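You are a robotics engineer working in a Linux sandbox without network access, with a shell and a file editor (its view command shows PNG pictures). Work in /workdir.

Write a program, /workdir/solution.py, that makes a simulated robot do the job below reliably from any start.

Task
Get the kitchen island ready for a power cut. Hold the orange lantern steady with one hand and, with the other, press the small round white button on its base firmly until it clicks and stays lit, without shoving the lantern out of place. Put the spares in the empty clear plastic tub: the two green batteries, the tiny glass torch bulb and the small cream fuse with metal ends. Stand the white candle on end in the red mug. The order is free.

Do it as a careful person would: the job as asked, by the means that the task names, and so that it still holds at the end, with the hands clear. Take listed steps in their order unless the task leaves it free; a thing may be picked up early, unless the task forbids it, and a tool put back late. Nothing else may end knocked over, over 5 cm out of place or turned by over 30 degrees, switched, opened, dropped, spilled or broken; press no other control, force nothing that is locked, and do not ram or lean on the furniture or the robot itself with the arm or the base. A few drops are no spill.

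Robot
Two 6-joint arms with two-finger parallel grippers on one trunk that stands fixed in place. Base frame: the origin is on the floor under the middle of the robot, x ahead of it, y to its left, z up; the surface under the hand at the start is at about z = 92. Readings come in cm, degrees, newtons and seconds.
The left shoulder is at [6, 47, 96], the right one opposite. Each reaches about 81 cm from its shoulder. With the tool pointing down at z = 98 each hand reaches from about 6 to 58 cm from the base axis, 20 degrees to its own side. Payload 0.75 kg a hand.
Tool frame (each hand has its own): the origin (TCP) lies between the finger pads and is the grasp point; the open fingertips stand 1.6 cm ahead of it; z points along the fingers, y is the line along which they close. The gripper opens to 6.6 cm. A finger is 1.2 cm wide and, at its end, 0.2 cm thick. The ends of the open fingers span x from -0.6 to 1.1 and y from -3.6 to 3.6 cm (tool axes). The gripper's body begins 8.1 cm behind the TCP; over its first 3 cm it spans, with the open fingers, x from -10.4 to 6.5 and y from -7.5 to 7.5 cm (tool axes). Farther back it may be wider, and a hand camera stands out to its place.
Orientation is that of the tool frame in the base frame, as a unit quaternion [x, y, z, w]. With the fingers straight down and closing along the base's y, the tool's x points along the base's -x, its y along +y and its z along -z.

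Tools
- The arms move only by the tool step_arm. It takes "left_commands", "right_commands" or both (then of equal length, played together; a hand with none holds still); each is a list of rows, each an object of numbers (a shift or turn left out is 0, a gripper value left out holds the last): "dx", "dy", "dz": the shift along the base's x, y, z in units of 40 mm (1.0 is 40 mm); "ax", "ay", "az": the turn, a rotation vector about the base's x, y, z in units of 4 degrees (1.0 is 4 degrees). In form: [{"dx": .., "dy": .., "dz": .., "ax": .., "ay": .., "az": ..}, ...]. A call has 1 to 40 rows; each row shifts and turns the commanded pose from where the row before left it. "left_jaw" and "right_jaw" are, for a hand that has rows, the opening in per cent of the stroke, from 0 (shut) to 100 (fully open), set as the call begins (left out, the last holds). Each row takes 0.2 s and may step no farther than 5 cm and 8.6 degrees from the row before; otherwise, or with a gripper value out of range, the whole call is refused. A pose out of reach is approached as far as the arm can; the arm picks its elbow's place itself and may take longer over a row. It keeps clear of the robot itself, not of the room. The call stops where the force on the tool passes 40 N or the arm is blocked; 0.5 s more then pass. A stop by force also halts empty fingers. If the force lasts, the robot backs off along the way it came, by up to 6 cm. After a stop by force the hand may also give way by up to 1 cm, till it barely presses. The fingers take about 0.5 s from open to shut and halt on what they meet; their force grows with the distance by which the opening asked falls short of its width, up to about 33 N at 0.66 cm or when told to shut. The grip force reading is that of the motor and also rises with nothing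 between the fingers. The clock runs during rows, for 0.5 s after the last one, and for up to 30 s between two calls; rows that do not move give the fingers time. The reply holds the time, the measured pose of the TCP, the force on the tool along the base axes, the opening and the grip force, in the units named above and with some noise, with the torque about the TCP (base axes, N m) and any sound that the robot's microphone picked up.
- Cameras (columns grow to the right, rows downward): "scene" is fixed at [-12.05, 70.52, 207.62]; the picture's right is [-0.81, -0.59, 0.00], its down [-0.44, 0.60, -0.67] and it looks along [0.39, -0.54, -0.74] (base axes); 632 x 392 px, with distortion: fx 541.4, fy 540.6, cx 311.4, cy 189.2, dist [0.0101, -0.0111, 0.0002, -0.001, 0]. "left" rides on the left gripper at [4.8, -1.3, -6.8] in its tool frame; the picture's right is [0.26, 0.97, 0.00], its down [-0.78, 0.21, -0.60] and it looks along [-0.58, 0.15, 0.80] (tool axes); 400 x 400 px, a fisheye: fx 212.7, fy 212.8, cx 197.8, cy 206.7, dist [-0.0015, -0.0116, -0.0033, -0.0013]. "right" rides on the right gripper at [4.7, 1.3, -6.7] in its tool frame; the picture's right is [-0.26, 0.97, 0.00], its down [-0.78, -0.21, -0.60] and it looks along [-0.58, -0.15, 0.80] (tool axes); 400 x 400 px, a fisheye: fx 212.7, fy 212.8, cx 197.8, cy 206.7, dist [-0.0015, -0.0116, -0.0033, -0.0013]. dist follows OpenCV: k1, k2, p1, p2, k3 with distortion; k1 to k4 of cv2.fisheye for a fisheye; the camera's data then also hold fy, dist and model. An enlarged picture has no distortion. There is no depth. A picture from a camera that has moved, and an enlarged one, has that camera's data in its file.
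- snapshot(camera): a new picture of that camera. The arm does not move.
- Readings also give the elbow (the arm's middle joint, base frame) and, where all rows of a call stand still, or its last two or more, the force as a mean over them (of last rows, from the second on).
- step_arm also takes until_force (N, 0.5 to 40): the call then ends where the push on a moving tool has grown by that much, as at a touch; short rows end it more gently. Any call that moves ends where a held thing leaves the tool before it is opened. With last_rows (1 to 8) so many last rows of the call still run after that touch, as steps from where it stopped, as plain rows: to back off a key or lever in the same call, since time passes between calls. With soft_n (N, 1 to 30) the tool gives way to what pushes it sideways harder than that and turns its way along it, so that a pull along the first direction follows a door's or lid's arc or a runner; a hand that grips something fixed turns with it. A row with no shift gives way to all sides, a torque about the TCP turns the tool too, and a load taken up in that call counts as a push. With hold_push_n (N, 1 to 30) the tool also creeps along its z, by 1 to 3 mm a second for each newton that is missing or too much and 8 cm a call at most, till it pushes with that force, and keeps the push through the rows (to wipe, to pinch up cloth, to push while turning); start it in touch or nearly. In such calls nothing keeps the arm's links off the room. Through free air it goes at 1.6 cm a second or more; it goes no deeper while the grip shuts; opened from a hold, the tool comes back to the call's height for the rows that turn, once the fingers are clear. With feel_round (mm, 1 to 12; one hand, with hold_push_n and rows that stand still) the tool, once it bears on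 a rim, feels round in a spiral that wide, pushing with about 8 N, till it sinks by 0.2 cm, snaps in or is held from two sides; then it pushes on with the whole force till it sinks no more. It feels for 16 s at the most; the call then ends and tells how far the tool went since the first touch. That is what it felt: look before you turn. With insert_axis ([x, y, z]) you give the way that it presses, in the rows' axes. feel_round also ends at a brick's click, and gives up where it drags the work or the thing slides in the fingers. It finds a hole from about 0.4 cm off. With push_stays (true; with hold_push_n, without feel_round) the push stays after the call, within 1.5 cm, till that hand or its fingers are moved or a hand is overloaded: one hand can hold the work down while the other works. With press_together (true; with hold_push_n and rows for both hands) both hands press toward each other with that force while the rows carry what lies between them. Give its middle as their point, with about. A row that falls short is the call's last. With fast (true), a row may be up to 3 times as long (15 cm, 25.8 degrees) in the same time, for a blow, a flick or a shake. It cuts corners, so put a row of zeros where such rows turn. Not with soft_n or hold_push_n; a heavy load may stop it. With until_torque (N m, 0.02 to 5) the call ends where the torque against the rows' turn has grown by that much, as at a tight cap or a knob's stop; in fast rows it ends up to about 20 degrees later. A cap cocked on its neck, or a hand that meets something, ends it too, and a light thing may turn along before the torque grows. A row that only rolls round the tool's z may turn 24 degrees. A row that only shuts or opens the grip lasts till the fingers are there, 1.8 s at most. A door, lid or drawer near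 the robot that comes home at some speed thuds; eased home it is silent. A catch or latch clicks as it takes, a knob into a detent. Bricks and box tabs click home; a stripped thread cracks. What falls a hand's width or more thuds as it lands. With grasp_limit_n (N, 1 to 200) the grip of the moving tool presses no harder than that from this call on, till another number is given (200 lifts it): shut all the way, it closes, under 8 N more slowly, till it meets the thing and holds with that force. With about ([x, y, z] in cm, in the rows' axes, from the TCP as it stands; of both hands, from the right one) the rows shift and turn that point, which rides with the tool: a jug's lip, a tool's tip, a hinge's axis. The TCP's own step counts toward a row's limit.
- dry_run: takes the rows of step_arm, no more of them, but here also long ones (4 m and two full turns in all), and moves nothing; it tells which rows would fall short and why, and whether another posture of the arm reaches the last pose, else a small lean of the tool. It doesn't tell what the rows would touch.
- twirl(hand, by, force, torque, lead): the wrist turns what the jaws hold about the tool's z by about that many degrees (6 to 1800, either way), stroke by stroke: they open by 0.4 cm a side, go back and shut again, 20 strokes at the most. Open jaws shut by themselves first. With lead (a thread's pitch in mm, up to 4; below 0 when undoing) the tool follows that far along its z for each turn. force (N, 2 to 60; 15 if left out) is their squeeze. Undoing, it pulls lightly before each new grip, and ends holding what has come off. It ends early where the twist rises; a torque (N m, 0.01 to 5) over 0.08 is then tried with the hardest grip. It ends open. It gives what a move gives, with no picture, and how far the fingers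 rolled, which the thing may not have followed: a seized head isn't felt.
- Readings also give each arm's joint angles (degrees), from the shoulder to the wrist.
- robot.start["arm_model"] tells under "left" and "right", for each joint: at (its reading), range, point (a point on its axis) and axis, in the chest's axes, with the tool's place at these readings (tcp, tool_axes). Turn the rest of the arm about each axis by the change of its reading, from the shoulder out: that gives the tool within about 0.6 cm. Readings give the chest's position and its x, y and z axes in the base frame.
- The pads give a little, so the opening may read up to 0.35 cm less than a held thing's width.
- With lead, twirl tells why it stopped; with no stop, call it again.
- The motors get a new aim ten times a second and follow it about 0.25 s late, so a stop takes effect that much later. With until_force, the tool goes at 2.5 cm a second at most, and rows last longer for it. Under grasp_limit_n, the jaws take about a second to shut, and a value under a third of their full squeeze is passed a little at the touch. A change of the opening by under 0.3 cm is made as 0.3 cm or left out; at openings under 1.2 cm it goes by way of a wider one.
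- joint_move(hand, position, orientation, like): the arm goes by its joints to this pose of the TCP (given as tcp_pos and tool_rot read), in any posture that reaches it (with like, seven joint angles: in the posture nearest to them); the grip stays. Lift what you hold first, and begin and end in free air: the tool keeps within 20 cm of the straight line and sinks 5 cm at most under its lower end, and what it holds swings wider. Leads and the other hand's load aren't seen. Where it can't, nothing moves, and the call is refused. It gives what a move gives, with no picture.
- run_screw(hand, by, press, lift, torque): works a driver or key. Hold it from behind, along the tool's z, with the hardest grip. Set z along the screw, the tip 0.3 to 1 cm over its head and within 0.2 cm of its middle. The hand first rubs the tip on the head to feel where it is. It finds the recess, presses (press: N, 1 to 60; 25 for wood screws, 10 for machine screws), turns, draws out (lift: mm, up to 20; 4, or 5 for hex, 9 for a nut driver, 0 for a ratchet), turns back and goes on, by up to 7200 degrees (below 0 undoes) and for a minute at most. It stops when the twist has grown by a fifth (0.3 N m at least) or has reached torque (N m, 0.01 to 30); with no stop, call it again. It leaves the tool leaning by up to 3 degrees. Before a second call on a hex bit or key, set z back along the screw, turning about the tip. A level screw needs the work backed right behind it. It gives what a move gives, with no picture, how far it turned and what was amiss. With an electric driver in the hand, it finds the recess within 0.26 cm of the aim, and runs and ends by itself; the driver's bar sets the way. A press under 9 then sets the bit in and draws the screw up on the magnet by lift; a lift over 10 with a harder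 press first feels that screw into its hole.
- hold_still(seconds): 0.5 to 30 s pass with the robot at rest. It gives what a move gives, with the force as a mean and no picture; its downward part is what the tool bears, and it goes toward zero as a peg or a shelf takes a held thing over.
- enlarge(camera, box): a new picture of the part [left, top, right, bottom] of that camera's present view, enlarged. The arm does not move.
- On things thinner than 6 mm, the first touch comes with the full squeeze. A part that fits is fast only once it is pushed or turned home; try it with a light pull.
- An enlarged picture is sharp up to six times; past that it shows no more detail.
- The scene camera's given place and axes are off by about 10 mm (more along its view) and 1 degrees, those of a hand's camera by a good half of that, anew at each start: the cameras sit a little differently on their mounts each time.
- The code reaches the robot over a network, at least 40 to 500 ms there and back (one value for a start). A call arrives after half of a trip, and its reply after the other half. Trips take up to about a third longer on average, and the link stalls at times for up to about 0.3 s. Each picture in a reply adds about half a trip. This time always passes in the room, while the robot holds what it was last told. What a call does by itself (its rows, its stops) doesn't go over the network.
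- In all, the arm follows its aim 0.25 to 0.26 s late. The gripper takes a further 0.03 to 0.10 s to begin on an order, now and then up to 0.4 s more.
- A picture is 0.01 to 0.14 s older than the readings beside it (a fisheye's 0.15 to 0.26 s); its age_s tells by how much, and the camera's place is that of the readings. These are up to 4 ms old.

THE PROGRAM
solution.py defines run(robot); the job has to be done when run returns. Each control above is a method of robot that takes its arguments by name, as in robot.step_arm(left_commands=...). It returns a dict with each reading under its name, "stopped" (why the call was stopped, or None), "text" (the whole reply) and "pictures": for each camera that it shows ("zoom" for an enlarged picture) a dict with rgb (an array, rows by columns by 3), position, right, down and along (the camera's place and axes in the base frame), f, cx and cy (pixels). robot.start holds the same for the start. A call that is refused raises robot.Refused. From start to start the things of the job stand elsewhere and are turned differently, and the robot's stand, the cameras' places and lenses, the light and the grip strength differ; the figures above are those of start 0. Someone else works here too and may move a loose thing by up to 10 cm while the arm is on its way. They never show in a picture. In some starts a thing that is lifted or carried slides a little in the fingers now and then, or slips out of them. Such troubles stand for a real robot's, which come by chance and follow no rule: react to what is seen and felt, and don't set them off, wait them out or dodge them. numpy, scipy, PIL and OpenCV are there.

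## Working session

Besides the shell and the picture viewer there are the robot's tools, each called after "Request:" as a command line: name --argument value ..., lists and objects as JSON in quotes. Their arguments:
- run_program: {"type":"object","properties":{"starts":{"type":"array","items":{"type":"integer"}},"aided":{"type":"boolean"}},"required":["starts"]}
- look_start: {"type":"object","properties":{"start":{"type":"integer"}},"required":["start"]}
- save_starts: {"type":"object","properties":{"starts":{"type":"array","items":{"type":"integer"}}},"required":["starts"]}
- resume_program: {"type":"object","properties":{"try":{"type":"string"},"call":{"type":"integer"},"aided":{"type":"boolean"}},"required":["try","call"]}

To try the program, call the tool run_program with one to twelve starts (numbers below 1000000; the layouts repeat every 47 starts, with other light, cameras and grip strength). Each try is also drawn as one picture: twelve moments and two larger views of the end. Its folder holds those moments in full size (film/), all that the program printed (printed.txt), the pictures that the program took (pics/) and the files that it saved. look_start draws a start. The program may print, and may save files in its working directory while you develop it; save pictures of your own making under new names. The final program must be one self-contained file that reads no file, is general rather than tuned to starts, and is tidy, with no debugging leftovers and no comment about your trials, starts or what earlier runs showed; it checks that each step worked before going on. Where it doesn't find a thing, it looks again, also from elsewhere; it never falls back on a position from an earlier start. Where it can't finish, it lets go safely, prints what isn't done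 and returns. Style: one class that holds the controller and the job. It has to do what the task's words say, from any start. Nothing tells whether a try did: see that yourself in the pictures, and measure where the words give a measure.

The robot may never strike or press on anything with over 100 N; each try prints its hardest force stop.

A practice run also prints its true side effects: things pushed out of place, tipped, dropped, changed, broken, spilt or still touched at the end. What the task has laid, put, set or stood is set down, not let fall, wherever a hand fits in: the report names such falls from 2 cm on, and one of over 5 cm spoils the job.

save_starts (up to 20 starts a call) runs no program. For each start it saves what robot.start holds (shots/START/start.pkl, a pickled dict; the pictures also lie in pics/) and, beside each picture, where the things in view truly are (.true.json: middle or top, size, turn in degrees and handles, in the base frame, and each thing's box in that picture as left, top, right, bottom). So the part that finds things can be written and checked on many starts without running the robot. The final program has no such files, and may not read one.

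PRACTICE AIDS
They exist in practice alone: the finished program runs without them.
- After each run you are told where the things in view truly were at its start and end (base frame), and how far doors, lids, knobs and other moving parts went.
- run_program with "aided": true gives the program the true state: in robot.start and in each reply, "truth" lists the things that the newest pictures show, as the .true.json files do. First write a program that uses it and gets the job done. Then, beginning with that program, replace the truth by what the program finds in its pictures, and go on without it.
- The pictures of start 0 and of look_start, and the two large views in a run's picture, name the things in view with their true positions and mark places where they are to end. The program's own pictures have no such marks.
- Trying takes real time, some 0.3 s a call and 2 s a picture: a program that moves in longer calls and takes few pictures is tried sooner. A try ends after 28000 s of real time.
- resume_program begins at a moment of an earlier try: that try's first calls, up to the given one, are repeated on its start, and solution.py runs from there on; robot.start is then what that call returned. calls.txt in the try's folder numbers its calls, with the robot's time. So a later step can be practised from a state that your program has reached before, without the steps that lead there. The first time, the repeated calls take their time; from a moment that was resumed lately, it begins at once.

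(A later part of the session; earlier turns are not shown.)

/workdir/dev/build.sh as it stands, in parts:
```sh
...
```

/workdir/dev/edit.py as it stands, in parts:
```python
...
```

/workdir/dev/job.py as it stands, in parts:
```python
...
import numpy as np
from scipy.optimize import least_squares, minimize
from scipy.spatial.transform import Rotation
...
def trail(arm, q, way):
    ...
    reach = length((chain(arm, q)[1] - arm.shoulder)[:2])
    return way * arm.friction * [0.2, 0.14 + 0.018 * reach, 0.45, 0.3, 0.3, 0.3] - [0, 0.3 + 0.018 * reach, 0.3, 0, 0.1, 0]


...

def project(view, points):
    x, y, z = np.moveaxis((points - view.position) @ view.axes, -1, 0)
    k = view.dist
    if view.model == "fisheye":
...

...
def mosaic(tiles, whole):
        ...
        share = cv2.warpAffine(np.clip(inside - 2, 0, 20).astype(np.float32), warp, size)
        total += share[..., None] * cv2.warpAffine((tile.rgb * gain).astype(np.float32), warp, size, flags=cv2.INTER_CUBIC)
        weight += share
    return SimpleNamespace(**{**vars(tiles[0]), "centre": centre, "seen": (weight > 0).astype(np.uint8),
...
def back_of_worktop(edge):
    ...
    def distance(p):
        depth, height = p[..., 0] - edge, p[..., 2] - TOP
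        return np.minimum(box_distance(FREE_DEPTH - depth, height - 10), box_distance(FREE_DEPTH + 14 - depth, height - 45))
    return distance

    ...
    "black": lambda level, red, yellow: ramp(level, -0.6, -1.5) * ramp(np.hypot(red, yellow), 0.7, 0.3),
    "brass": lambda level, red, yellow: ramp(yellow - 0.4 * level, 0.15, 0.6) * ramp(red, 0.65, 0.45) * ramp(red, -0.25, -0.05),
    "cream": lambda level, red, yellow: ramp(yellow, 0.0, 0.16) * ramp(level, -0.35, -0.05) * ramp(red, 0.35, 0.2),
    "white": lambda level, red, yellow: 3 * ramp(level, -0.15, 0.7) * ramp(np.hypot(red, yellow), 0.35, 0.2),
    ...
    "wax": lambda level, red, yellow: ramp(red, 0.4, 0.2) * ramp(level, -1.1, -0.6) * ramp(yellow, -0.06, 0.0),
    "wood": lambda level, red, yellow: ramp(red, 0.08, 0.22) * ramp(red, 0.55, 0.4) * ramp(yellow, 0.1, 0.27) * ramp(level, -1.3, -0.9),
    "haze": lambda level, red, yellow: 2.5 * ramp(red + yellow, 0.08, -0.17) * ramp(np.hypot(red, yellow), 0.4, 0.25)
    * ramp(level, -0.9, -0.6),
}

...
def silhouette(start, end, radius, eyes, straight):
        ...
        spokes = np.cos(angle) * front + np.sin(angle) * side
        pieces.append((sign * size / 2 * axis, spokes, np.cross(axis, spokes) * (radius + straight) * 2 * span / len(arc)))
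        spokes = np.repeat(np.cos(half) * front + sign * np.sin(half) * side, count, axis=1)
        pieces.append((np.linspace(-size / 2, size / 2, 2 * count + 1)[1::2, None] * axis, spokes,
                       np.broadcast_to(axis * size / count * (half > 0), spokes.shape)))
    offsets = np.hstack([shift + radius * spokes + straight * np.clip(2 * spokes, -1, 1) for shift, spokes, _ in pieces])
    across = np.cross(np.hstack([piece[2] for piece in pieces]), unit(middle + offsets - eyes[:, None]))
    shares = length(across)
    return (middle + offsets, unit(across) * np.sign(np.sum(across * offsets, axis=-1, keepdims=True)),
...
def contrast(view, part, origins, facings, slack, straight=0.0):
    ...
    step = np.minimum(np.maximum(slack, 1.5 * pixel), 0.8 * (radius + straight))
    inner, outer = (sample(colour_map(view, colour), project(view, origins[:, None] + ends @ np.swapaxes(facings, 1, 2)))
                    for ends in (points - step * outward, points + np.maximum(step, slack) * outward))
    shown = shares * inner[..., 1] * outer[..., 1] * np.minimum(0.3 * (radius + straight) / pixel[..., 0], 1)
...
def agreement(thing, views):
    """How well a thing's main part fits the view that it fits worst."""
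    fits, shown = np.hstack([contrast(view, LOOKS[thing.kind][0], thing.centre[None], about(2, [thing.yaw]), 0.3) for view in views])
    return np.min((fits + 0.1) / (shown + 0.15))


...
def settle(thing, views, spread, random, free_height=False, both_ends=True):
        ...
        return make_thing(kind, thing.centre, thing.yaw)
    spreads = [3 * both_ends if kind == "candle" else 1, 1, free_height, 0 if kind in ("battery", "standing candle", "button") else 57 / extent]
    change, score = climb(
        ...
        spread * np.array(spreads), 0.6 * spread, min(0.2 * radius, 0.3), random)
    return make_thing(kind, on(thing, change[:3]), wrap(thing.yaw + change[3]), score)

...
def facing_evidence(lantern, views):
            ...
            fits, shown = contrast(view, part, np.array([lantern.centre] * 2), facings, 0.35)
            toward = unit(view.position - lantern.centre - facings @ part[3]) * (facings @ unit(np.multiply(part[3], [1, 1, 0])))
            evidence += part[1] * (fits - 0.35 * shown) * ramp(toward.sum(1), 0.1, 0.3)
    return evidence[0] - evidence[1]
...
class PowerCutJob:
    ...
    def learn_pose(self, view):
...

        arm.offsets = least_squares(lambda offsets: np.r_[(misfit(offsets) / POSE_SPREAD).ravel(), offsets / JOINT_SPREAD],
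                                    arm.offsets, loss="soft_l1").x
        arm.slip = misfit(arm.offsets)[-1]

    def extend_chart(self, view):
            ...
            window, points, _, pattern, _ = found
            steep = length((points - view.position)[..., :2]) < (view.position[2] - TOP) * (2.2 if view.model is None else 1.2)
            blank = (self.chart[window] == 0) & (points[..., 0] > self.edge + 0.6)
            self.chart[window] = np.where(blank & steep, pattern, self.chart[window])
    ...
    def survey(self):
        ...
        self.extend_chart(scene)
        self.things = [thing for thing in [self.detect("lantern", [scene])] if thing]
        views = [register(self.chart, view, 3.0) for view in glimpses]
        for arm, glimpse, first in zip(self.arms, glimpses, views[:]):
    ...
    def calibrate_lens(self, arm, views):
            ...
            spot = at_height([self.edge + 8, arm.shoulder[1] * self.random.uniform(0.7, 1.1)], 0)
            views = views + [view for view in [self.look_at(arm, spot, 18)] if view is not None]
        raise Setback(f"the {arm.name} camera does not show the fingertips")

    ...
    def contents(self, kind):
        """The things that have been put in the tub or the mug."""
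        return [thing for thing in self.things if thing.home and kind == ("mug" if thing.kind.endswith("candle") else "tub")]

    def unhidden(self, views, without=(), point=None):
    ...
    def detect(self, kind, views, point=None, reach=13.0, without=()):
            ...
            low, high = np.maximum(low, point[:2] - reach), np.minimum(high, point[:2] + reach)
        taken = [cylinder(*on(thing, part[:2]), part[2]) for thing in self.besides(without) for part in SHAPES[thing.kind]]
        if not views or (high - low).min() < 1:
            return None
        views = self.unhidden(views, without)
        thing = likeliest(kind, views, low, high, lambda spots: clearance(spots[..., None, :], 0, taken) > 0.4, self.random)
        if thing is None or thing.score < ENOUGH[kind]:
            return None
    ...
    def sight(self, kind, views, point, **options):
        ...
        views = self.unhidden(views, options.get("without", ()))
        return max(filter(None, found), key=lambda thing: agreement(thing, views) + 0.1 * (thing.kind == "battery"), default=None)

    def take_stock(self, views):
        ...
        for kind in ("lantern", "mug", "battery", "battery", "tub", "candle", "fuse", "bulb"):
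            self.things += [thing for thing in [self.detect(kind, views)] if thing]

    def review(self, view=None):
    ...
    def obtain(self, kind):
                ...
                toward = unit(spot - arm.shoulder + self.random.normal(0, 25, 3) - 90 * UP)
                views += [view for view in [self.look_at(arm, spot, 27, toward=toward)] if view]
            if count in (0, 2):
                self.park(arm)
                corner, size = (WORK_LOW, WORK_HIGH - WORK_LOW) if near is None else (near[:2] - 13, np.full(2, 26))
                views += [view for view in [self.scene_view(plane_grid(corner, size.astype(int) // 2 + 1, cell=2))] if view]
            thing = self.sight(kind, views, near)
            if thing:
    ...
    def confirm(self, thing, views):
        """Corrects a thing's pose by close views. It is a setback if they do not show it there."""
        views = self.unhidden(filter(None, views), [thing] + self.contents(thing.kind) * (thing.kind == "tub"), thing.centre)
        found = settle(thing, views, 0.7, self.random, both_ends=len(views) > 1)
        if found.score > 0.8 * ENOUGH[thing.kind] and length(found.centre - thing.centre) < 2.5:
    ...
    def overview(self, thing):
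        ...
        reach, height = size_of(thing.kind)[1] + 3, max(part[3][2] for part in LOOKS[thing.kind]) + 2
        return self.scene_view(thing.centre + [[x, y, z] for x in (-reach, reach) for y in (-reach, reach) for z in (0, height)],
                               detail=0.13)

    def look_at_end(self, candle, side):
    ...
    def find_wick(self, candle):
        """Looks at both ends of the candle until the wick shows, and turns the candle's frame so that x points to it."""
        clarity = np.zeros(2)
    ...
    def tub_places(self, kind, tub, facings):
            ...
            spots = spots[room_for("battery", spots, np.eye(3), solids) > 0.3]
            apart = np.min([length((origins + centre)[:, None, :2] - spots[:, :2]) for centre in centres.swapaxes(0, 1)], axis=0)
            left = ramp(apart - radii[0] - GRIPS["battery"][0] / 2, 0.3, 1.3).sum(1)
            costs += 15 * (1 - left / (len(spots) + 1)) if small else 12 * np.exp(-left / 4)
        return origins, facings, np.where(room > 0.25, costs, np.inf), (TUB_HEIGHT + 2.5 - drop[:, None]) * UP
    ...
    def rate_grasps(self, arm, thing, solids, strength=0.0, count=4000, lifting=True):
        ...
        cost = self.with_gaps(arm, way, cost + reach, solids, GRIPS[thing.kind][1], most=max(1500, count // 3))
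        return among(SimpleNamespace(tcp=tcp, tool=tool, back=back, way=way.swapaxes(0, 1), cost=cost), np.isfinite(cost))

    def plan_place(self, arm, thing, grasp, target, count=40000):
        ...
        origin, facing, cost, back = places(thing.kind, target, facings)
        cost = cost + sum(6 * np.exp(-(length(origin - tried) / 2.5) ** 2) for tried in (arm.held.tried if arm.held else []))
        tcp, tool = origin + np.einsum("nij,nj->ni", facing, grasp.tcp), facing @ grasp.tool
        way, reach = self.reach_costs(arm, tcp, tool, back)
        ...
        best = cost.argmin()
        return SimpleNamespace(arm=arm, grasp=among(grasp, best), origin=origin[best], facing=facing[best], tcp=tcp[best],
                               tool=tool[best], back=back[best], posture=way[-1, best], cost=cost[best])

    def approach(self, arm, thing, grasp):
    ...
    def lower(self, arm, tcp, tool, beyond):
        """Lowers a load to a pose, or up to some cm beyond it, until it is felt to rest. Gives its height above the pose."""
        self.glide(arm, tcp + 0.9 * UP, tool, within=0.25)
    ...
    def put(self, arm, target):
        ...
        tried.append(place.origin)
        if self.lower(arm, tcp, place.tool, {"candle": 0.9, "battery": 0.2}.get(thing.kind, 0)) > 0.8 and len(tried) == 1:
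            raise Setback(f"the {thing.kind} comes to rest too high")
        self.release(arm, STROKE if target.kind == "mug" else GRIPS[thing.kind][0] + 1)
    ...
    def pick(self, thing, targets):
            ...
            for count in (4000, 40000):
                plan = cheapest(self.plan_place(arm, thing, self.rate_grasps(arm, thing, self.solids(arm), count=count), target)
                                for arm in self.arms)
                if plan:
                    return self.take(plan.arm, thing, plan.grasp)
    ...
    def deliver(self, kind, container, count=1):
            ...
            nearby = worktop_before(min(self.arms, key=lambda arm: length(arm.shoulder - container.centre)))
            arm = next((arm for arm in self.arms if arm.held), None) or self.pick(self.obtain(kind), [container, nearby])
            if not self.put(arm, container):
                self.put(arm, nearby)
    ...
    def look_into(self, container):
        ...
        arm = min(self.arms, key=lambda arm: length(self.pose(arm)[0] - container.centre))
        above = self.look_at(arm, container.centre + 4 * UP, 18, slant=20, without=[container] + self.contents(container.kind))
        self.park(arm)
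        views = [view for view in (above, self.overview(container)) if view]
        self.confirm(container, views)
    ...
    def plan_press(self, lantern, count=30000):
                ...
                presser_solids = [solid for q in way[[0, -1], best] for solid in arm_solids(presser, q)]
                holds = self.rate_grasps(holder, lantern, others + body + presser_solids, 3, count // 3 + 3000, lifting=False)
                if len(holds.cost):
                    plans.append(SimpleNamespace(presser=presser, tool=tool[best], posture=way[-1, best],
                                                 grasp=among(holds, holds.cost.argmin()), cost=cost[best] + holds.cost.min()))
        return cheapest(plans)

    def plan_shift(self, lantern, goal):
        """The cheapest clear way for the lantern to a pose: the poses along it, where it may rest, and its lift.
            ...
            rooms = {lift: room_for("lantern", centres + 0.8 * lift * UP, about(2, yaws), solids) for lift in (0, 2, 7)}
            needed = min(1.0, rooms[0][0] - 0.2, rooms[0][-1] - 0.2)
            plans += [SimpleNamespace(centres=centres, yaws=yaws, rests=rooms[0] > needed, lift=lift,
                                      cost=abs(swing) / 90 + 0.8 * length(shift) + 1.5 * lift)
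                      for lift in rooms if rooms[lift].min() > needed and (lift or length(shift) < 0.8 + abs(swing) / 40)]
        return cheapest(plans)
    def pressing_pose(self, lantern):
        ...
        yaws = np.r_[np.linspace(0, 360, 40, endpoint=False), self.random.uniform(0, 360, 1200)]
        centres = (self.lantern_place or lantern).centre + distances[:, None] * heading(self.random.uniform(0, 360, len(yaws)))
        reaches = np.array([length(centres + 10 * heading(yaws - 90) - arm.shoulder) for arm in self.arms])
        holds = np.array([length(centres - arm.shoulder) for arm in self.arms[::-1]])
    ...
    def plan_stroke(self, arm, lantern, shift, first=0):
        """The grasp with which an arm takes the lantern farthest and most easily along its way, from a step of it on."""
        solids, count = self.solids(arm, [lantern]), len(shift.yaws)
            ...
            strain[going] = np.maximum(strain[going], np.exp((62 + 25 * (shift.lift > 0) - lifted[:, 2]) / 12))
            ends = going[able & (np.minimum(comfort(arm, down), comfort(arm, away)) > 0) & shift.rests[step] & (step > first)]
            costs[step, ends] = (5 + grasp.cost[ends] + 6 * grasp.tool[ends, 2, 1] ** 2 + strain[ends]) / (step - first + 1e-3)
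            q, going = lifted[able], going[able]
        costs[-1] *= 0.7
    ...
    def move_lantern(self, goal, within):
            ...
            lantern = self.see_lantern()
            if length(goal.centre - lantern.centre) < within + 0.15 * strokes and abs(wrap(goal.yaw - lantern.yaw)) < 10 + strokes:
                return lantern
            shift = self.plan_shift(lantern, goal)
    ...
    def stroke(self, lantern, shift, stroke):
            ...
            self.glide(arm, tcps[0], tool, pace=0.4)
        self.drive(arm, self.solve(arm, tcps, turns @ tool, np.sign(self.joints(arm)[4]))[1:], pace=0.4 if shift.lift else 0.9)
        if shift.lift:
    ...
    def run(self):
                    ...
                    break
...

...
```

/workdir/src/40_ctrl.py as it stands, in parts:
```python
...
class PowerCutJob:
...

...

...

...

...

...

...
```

```bash
cd /workdir; cp -r src /tmp/src_before_tidy; PYTHONPATH=dev python3 - <<'E'
from edit import sub, between
sub('00_head.py','from scipy.optimize import least_squares, minimize','from scipy.optimize import least_squares')
sub('10_geom.py','''    return way * arm.friction * [0.2, 0.14 + 0.018 * reach, 0.45, 0.3, 0.3, 0.3] - [0, 0.3 + 0.018 * reach, 0.3, 0, 0.1, 0]
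''','''    sag = np.array([0, 0.3 + 0.018 * reach, 0.3, 0, 0.1, 0])
    return way * arm.friction * [0.2, 0.14 + 0.018 * reach, 0.45, 0.3, 0.3, 0.3] - sag
''')
sub('20_views.py','''        total += share[..., None] * cv2.warpAffine((tile.rgb * gain).astype(np.float32), warp, size, flags=cv2.INTER_CUBIC)
''','''        evened = (tile.rgb * gain).astype(np.float32)
        total += share[..., None] * cv2.warpAffine(evened, warp, size, flags=cv2.INTER_CUBIC)
''')
sub('30_things.py','''        depth, height = p[..., 0] - edge, p[..., 2] - TOP
        return np.minimum(box_distance(FREE_DEPTH - depth, height - 10), box_distance(FREE_DEPTH + 14 - depth, height - 45))
''','''        before, height = edge + FREE_DEPTH - p[..., 0], p[..., 2] - TOP
        return np.minimum(box_distance(before, height - 10), box_distance(before + 14, height - 45))
''')
sub('35_find.py','''    "brass": lambda level, red, yellow: ramp(yellow - 0.4 * level, 0.15, 0.6) * ramp(red, 0.65, 0.45) * ramp(red, -0.25, -0.05),
''','''    "brass": lambda level, red, yellow: (ramp(yellow - 0.4 * level, 0.15, 0.6)
                                         * ramp(red, 0.65, 0.45) * ramp(red, -0.25, -0.05)),
''')
sub('35_find.py','''    "wood": lambda level, red, yellow: ramp(red, 0.08, 0.22) * ramp(red, 0.55, 0.4) * ramp(yellow, 0.1, 0.27) * ramp(level, -1.3, -0.9),
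    "haze": lambda level, red, yellow: 2.5 * ramp(red + yellow, 0.08, -0.17) * ramp(np.hypot(red, yellow), 0.4, 0.25)
    * ramp(level, -0.9, -0.6),
''','''    "wood": lambda level, red, yellow: (ramp(red, 0.08, 0.22) * ramp(red, 0.55, 0.4)
                                        * ramp(yellow, 0.1, 0.27) * ramp(level, -1.3, -0.9)),
    "haze": lambda level, red, yellow: (2.5 * ramp(red + yellow, 0.08, -0.17)
                                        * ramp(np.hypot(red, yellow), 0.4, 0.25) * ramp(level, -0.9, -0.6)),
''')
sub('35_find.py','''        pieces.append((sign * size / 2 * axis, spokes, np.cross(axis, spokes) * (radius + straight) * 2 * span / len(arc)))
''','''        pieces.append((sign * size / 2 * axis, spokes,
                       np.cross(axis, spokes) * (radius + straight) * 2 * span / len(arc)))
''')
sub('35_find.py','''    offsets = np.hstack([shift + radius * spokes + straight * np.clip(2 * spokes, -1, 1) for shift, spokes, _ in pieces])
''','''    offsets = np.hstack([shift + radius * spokes + straight * np.clip(2 * spokes, -1, 1)
                         for shift, spokes, _ in pieces])
''')
sub('35_find.py','''    inner, outer = (sample(colour_map(view, colour), project(view, origins[:, None] + ends @ np.swapaxes(facings, 1, 2)))
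''','''    inner, outer = (sample(colour_map(view, colour), project(view, origins[:, None] + ends @ facings.swapaxes(1, 2)))
''')
sub('35_find.py','''    fits, shown = np.hstack([contrast(view, LOOKS[thing.kind][0], thing.centre[None], about(2, [thing.yaw]), 0.3) for view in views])
''','''    fits, shown = np.hstack([contrast(view, LOOKS[thing.kind][0], thing.centre[None], about(2, [thing.yaw]), 0.3)
                             for view in views])
''')
between('35_find.py','''    spreads = [3 * both_ends''','''    return make_thing(kind, on(thing, change[:3])''','''    turns = kind not in ("battery", "standing candle", "button")
    spreads = spread * np.array([3 * both_ends if kind == "candle" else 1, 1, free_height, turns * 57 / extent])

    def scores(changes, slack):
        origins, facings = on(thing, changes[:, :3]), about(2, thing.yaw + changes[:, 3])
        return likeness(kind, views, origins, facings, slack) - 0.01 * changes[:, 2] ** 2

    change, score = climb(scores, spreads, 0.6 * spread, min(0.2 * radius, 0.3), random)
''')
sub('35_find.py','''            toward = unit(view.position - lantern.centre - facings @ part[3]) * (facings @ unit(np.multiply(part[3], [1, 1, 0])))
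''','''            outward = facings @ unit(np.multiply(part[3], [1, 1, 0]))
            toward = unit(view.position - lantern.centre - facings @ part[3]) * outward
''')
sub('40_ctrl.py','''"""Makes the fingertips exert a force on what they touch, at a posture. It stops short if the strain reads high."""''','''"""Makes the fingertips exert a force on what they touch at a posture, or less if the strain reads high."""''')
sub('40_ctrl.py','''            return (tcp[:, 0] > inward).all() and (tcp[:, 2] > upward).all() and (self.gaps(arm, q, solids) > needed).all()
''','''            return ((tcp[:, 0] > inward) & (tcp[:, 2] > upward)).all() and (self.gaps(arm, q, solids) > needed).all()
''')
sub('50_see.py','''        arm.offsets = least_squares(lambda offsets: np.r_[(misfit(offsets) / POSE_SPREAD).ravel(), offsets / JOINT_SPREAD],
                                    arm.offsets, loss="soft_l1").x
''','''        arm.offsets = least_squares(lambda x: np.r_[(misfit(x) / POSE_SPREAD).ravel(), x / JOINT_SPREAD],
                                    arm.offsets, loss="soft_l1").x
''')
sub('50_see.py','''            steep = length((points - view.position)[..., :2]) < (view.position[2] - TOP) * (2.2 if view.model is None else 1.2)
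''','''            slope = 2.2 if view.model is None else 1.2
            steep = length((points - view.position)[..., :2]) < slope * (view.position[2] - TOP)
''')
sub('60_track.py','''        return [thing for thing in self.things if thing.home and kind == ("mug" if thing.kind.endswith("candle") else "tub")]
''','''        return [thing for thing in self.things
                if thing.home and kind == ("mug" if thing.kind.endswith("candle") else "tub")]
''')
sub('60_track.py','''        taken = [cylinder(*on(thing, part[:2]), part[2]) for thing in self.besides(without) for part in SHAPES[thing.kind]]
''','''        taken = [cylinder(*on(thing, part[:2]), part[2])
                 for thing in self.besides(without) for part in SHAPES[thing.kind]]
''')
sub('60_track.py','''        thing = likeliest(kind, views, low, high, lambda spots: clearance(spots[..., None, :], 0, taken) > 0.4, self.random)
''','''        thing = likeliest(kind, views, low, high, lambda at: clearance(at[..., None, :], 0, taken) > 0.4, self.random)
''')
sub('60_track.py','''        return max(filter(None, found), key=lambda thing: agreement(thing, views) + 0.1 * (thing.kind == "battery"), default=None)
''','''        return max(filter(None, found), default=None,
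                   key=lambda thing: agreement(thing, views) + 0.1 * (thing.kind == "battery"))
''')
sub('60_track.py','''                views += [view for view in [self.look_at(arm, spot, 27, toward=toward)] if view]
''','''                views += filter(None, [self.look_at(arm, spot, 27, toward=toward)])
''')
sub('60_track.py','''                views += [view for view in [self.scene_view(plane_grid(corner, size.astype(int) // 2 + 1, cell=2))] if view]
''','''                views += filter(None, [self.scene_view(plane_grid(corner, size.astype(int) // 2 + 1, cell=2))])
''')
sub('60_track.py','''            self.things += [thing for thing in [self.detect(kind, views)] if thing]
''','''            self.things += filter(None, [self.detect(kind, views)])
''')
sub('60_track.py','''        views = self.unhidden(filter(None, views), [thing] + self.contents(thing.kind) * (thing.kind == "tub"), thing.centre)
''','''        inside = self.contents("tub") if thing.kind == "tub" else []
        views = self.unhidden(filter(None, views), [thing] + inside, thing.centre)
''')
sub('60_track.py','''        return self.scene_view(thing.centre + [[x, y, z] for x in (-reach, reach) for y in (-reach, reach) for z in (0, height)],
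                               detail=0.13)
''','''        corners = [[x, y, z] for x in (-reach, reach) for y in (-reach, reach) for z in (0, height)]
        return self.scene_view(thing.centre + corners, detail=0.13)
''')
sub('60_track.py','''"""Looks at both ends of the candle until the wick shows, and turns the candle's frame so that x points to it."""''','''"""Looks at both ends of the candle until the wick shows, and makes the candle's x axis point to it."""''')
sub('70_carry.py','''            apart = np.min([length((origins + centre)[:, None, :2] - spots[:, :2]) for centre in centres.swapaxes(0, 1)], axis=0)
''','''            apart = np.min([length((origins + centre)[:, None, :2] - spots[:, :2])
                            for centre in centres.swapaxes(0, 1)], axis=0)
''')
sub('70_carry.py','''        return among(SimpleNamespace(tcp=tcp, tool=tool, back=back, way=way.swapaxes(0, 1), cost=cost), np.isfinite(cost))
''','''        options = SimpleNamespace(tcp=tcp, tool=tool, back=back, way=way.swapaxes(0, 1), cost=cost)
        return among(options, np.isfinite(cost))
''')
sub('70_carry.py','''        cost = cost + sum(6 * np.exp(-(length(origin - tried) / 2.5) ** 2) for tried in (arm.held.tried if arm.held else []))
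''','''        for tried in arm.held.tried if arm.held else ():
            cost += 6 * np.exp(-(length(origin - tried) / 2.5) ** 2)
''')
sub('70_carry.py','''        return SimpleNamespace(arm=arm, grasp=among(grasp, best), origin=origin[best], facing=facing[best], tcp=tcp[best],
                               tool=tool[best], back=back[best], posture=way[-1, best], cost=cost[best])
''','''        return SimpleNamespace(arm=arm, grasp=among(grasp, best), origin=origin[best], tcp=tcp[best], tool=tool[best],
                               back=back[best], posture=way[-1, best], cost=cost[best])
''')
sub('70_carry.py','''"""Lowers a load to a pose, or up to some cm beyond it, until it is felt to rest. Gives its height above the pose."""''','''"""Lowers a load to a pose, or some cm beyond it, until it is felt to rest. Gives its height above the pose."""''')
sub('70_carry.py','''        if self.lower(arm, tcp, place.tool, {"candle": 0.9, "battery": 0.2}.get(thing.kind, 0)) > 0.8 and len(tried) == 1:
''','''        height = self.lower(arm, tcp, place.tool, beyond={"candle": 0.9, "battery": 0.2}.get(thing.kind, 0))
        if height > 0.8 and len(tried) == 1:
''')
sub('70_carry.py','''                plan = cheapest(self.plan_place(arm, thing, self.rate_grasps(arm, thing, self.solids(arm), count=count), target)
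                                for arm in self.arms)
''','''                options = ((arm, self.rate_grasps(arm, thing, self.solids(arm), count=count)) for arm in self.arms)
                plan = cheapest(self.plan_place(arm, thing, grasp, target) for arm, grasp in options)
''')
sub('70_carry.py','''            arm = next((arm for arm in self.arms if arm.held), None) or self.pick(self.obtain(kind), [container, nearby])
''','''            laden = next((arm for arm in self.arms if arm.held), None)
            arm = laden or self.pick(self.obtain(kind), [container, nearby])
''')
sub('70_carry.py','''        above = self.look_at(arm, container.centre + 4 * UP, 18, slant=20, without=[container] + self.contents(container.kind))
''','''        above = self.look_at(arm, container.centre + 4 * UP, 18, slant=20,
                             without=[container] + self.contents(container.kind))
''')
between('80_lantern.py','''                holds = self.rate_grasps(holder''','''        return cheapest(plans)

    def plan_shift''','''                holds = self.rate_grasps(holder, lantern, others + body + presser_solids,
                                         strength=3, count=count // 3 + 3000, lifting=False)
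                if len(holds.cost):
                    hold = among(holds, holds.cost.argmin())
                    plans.append(SimpleNamespace(presser=presser, tool=tool[best], posture=way[-1, best],
                                                 grasp=hold, cost=cost[best] + hold.cost))
''')
sub('80_lantern.py','''            needed = min(1.0, rooms[0][0] - 0.2, rooms[0][-1] - 0.2)
''','''            needed, slides = min(1.0, rooms[0][0] - 0.2, rooms[0][-1] - 0.2), length(shift) < 0.8 + abs(swing) / 40
''')
sub('80_lantern.py','''for lift in rooms if rooms[lift].min() > needed and (lift or length(shift) < 0.8 + abs(swing) / 40)]''','''for lift in rooms if rooms[lift].min() > needed and (lift or slides)]''')
sub('80_lantern.py','''        centres = (self.lantern_place or lantern).centre + distances[:, None] * heading(self.random.uniform(0, 360, len(yaws)))
''','''        shifts = distances[:, None] * heading(self.random.uniform(0, 360, len(yaws)))
        centres = (self.lantern_place or lantern).centre + shifts
''')
sub('80_lantern.py','''"""The grasp with which an arm takes the lantern farthest and most easily along its way, from a step of it on."""''','''"""The grasp with which an arm takes the lantern farthest and most easily along its way, from a step on."""''')
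sub('80_lantern.py','''            ends = going[able & (np.minimum(comfort(arm, down), comfort(arm, away)) > 0) & shift.rests[step] & (step > first)]
            costs[step, ends] = (5 + grasp.cost[ends] + 6 * grasp.tool[ends, 2, 1] ** 2 + strain[ends]) / (step - first + 1e-3)
''','''            if shift.rests[step] and step > first:
                ends = going[able & (np.minimum(comfort(arm, down), comfort(arm, away)) > 0)]
                costs[step, ends] = (5 + grasp.cost + 6 * grasp.tool[:, 2, 1] ** 2 + strain)[ends] / (step - first)
''')
sub('80_lantern.py','''            if length(goal.centre - lantern.centre) < within + 0.15 * strokes and abs(wrap(goal.yaw - lantern.yaw)) < 10 + strokes:
''','''            apart, askew = length(goal.centre - lantern.centre), abs(wrap(goal.yaw - lantern.yaw))
            if apart < within + 0.15 * strokes and askew < 10 + strokes:
''')
sub('80_lantern.py','''        self.drive(arm, self.solve(arm, tcps, turns @ tool, np.sign(self.joints(arm)[4]))[1:], pace=0.4 if shift.lift else 0.9)
''','''        path = self.solve(arm, tcps, turns @ tool, np.sign(self.joints(arm)[4]))
        self.drive(arm, path[1:], pace=0.4 if shift.lift else 0.9)
''')
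sub('90_main.py','''            for name, step in (("put the lantern back as it stood", self.restore_lantern), ("clear the hands", self.unload)):
                if not self.attempt(step, tries=12):
                    undone.append(name)
''','''            if not self.attempt(self.restore_lantern, tries=12):
                undone.append("put the lantern back as it stood")
            if not self.attempt(self.unload, tries=12):
                undone.append("clear the hands")
''')
sub('50_see.py','''        self.things = [thing for thing in [self.detect("lantern", [scene])] if thing]
''','''        self.things = list(filter(None, [self.detect("lantern", [scene])]))
''')
sub('50_see.py','''            views = views + [view for view in [self.look_at(arm, spot, 18)] if view is not None]
''','''            views = list(filter(None, views + [self.look_at(arm, spot, 18)]))
''')
sub('20_views.py','''def project(view, points):
''','''def project(view, points):
    """The pixels at which a view shows some points."""
''')
E
bash dev/build.sh; awk 'length>120' dev/job.py; python3 -c "import sys; sys.path.insert(0,'dev'); import trace_job"; python3 dev/feas4.py 0 12 29
```

```text
12 e30 8s L[ 48.6 -18.8]138 shift 0.0 turn 69 left 2.6 bend 86/88  | [r 12/12 l0 y0.4 b60] | [r 12/12 l0 y0.4 b91]
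29 e43 1s L[62.1 -1.6]-35 shift 0.0 turn 0 right 3.8 bend 96/67 
```

```bash
cd /workdir; PYTHONPATH=dev python3 - <<'E'
from edit import sub, between
sub('40_ctrl.py','''    def call(self, control, **arguments):
''','''    def call(self, control, **arguments):
        """Uses one of the robot's controls and keeps its readings. A click at the held lantern is its button's."""
''')
sub('40_ctrl.py','''        self.clicked = self.clicked or "click" in str(reply.get("heard"))
''','''        if "click" in str(reply.get("heard")) and any(map(self.holds_lantern, self.arms)):
            self.clicked = True
''')
sub('40_ctrl.py','''    def width(self, arm):
''','''    def holds_lantern(self, arm):
        return arm.held is not None and arm.held.thing.kind == "lantern"

    def width(self, arm):
''')
sub('90_main.py','''            if arm.held and arm.held.thing.kind == "lantern":
''','''            if self.holds_lantern(arm):
''')
E
bash dev/build.sh
```

```text
(no output)
```

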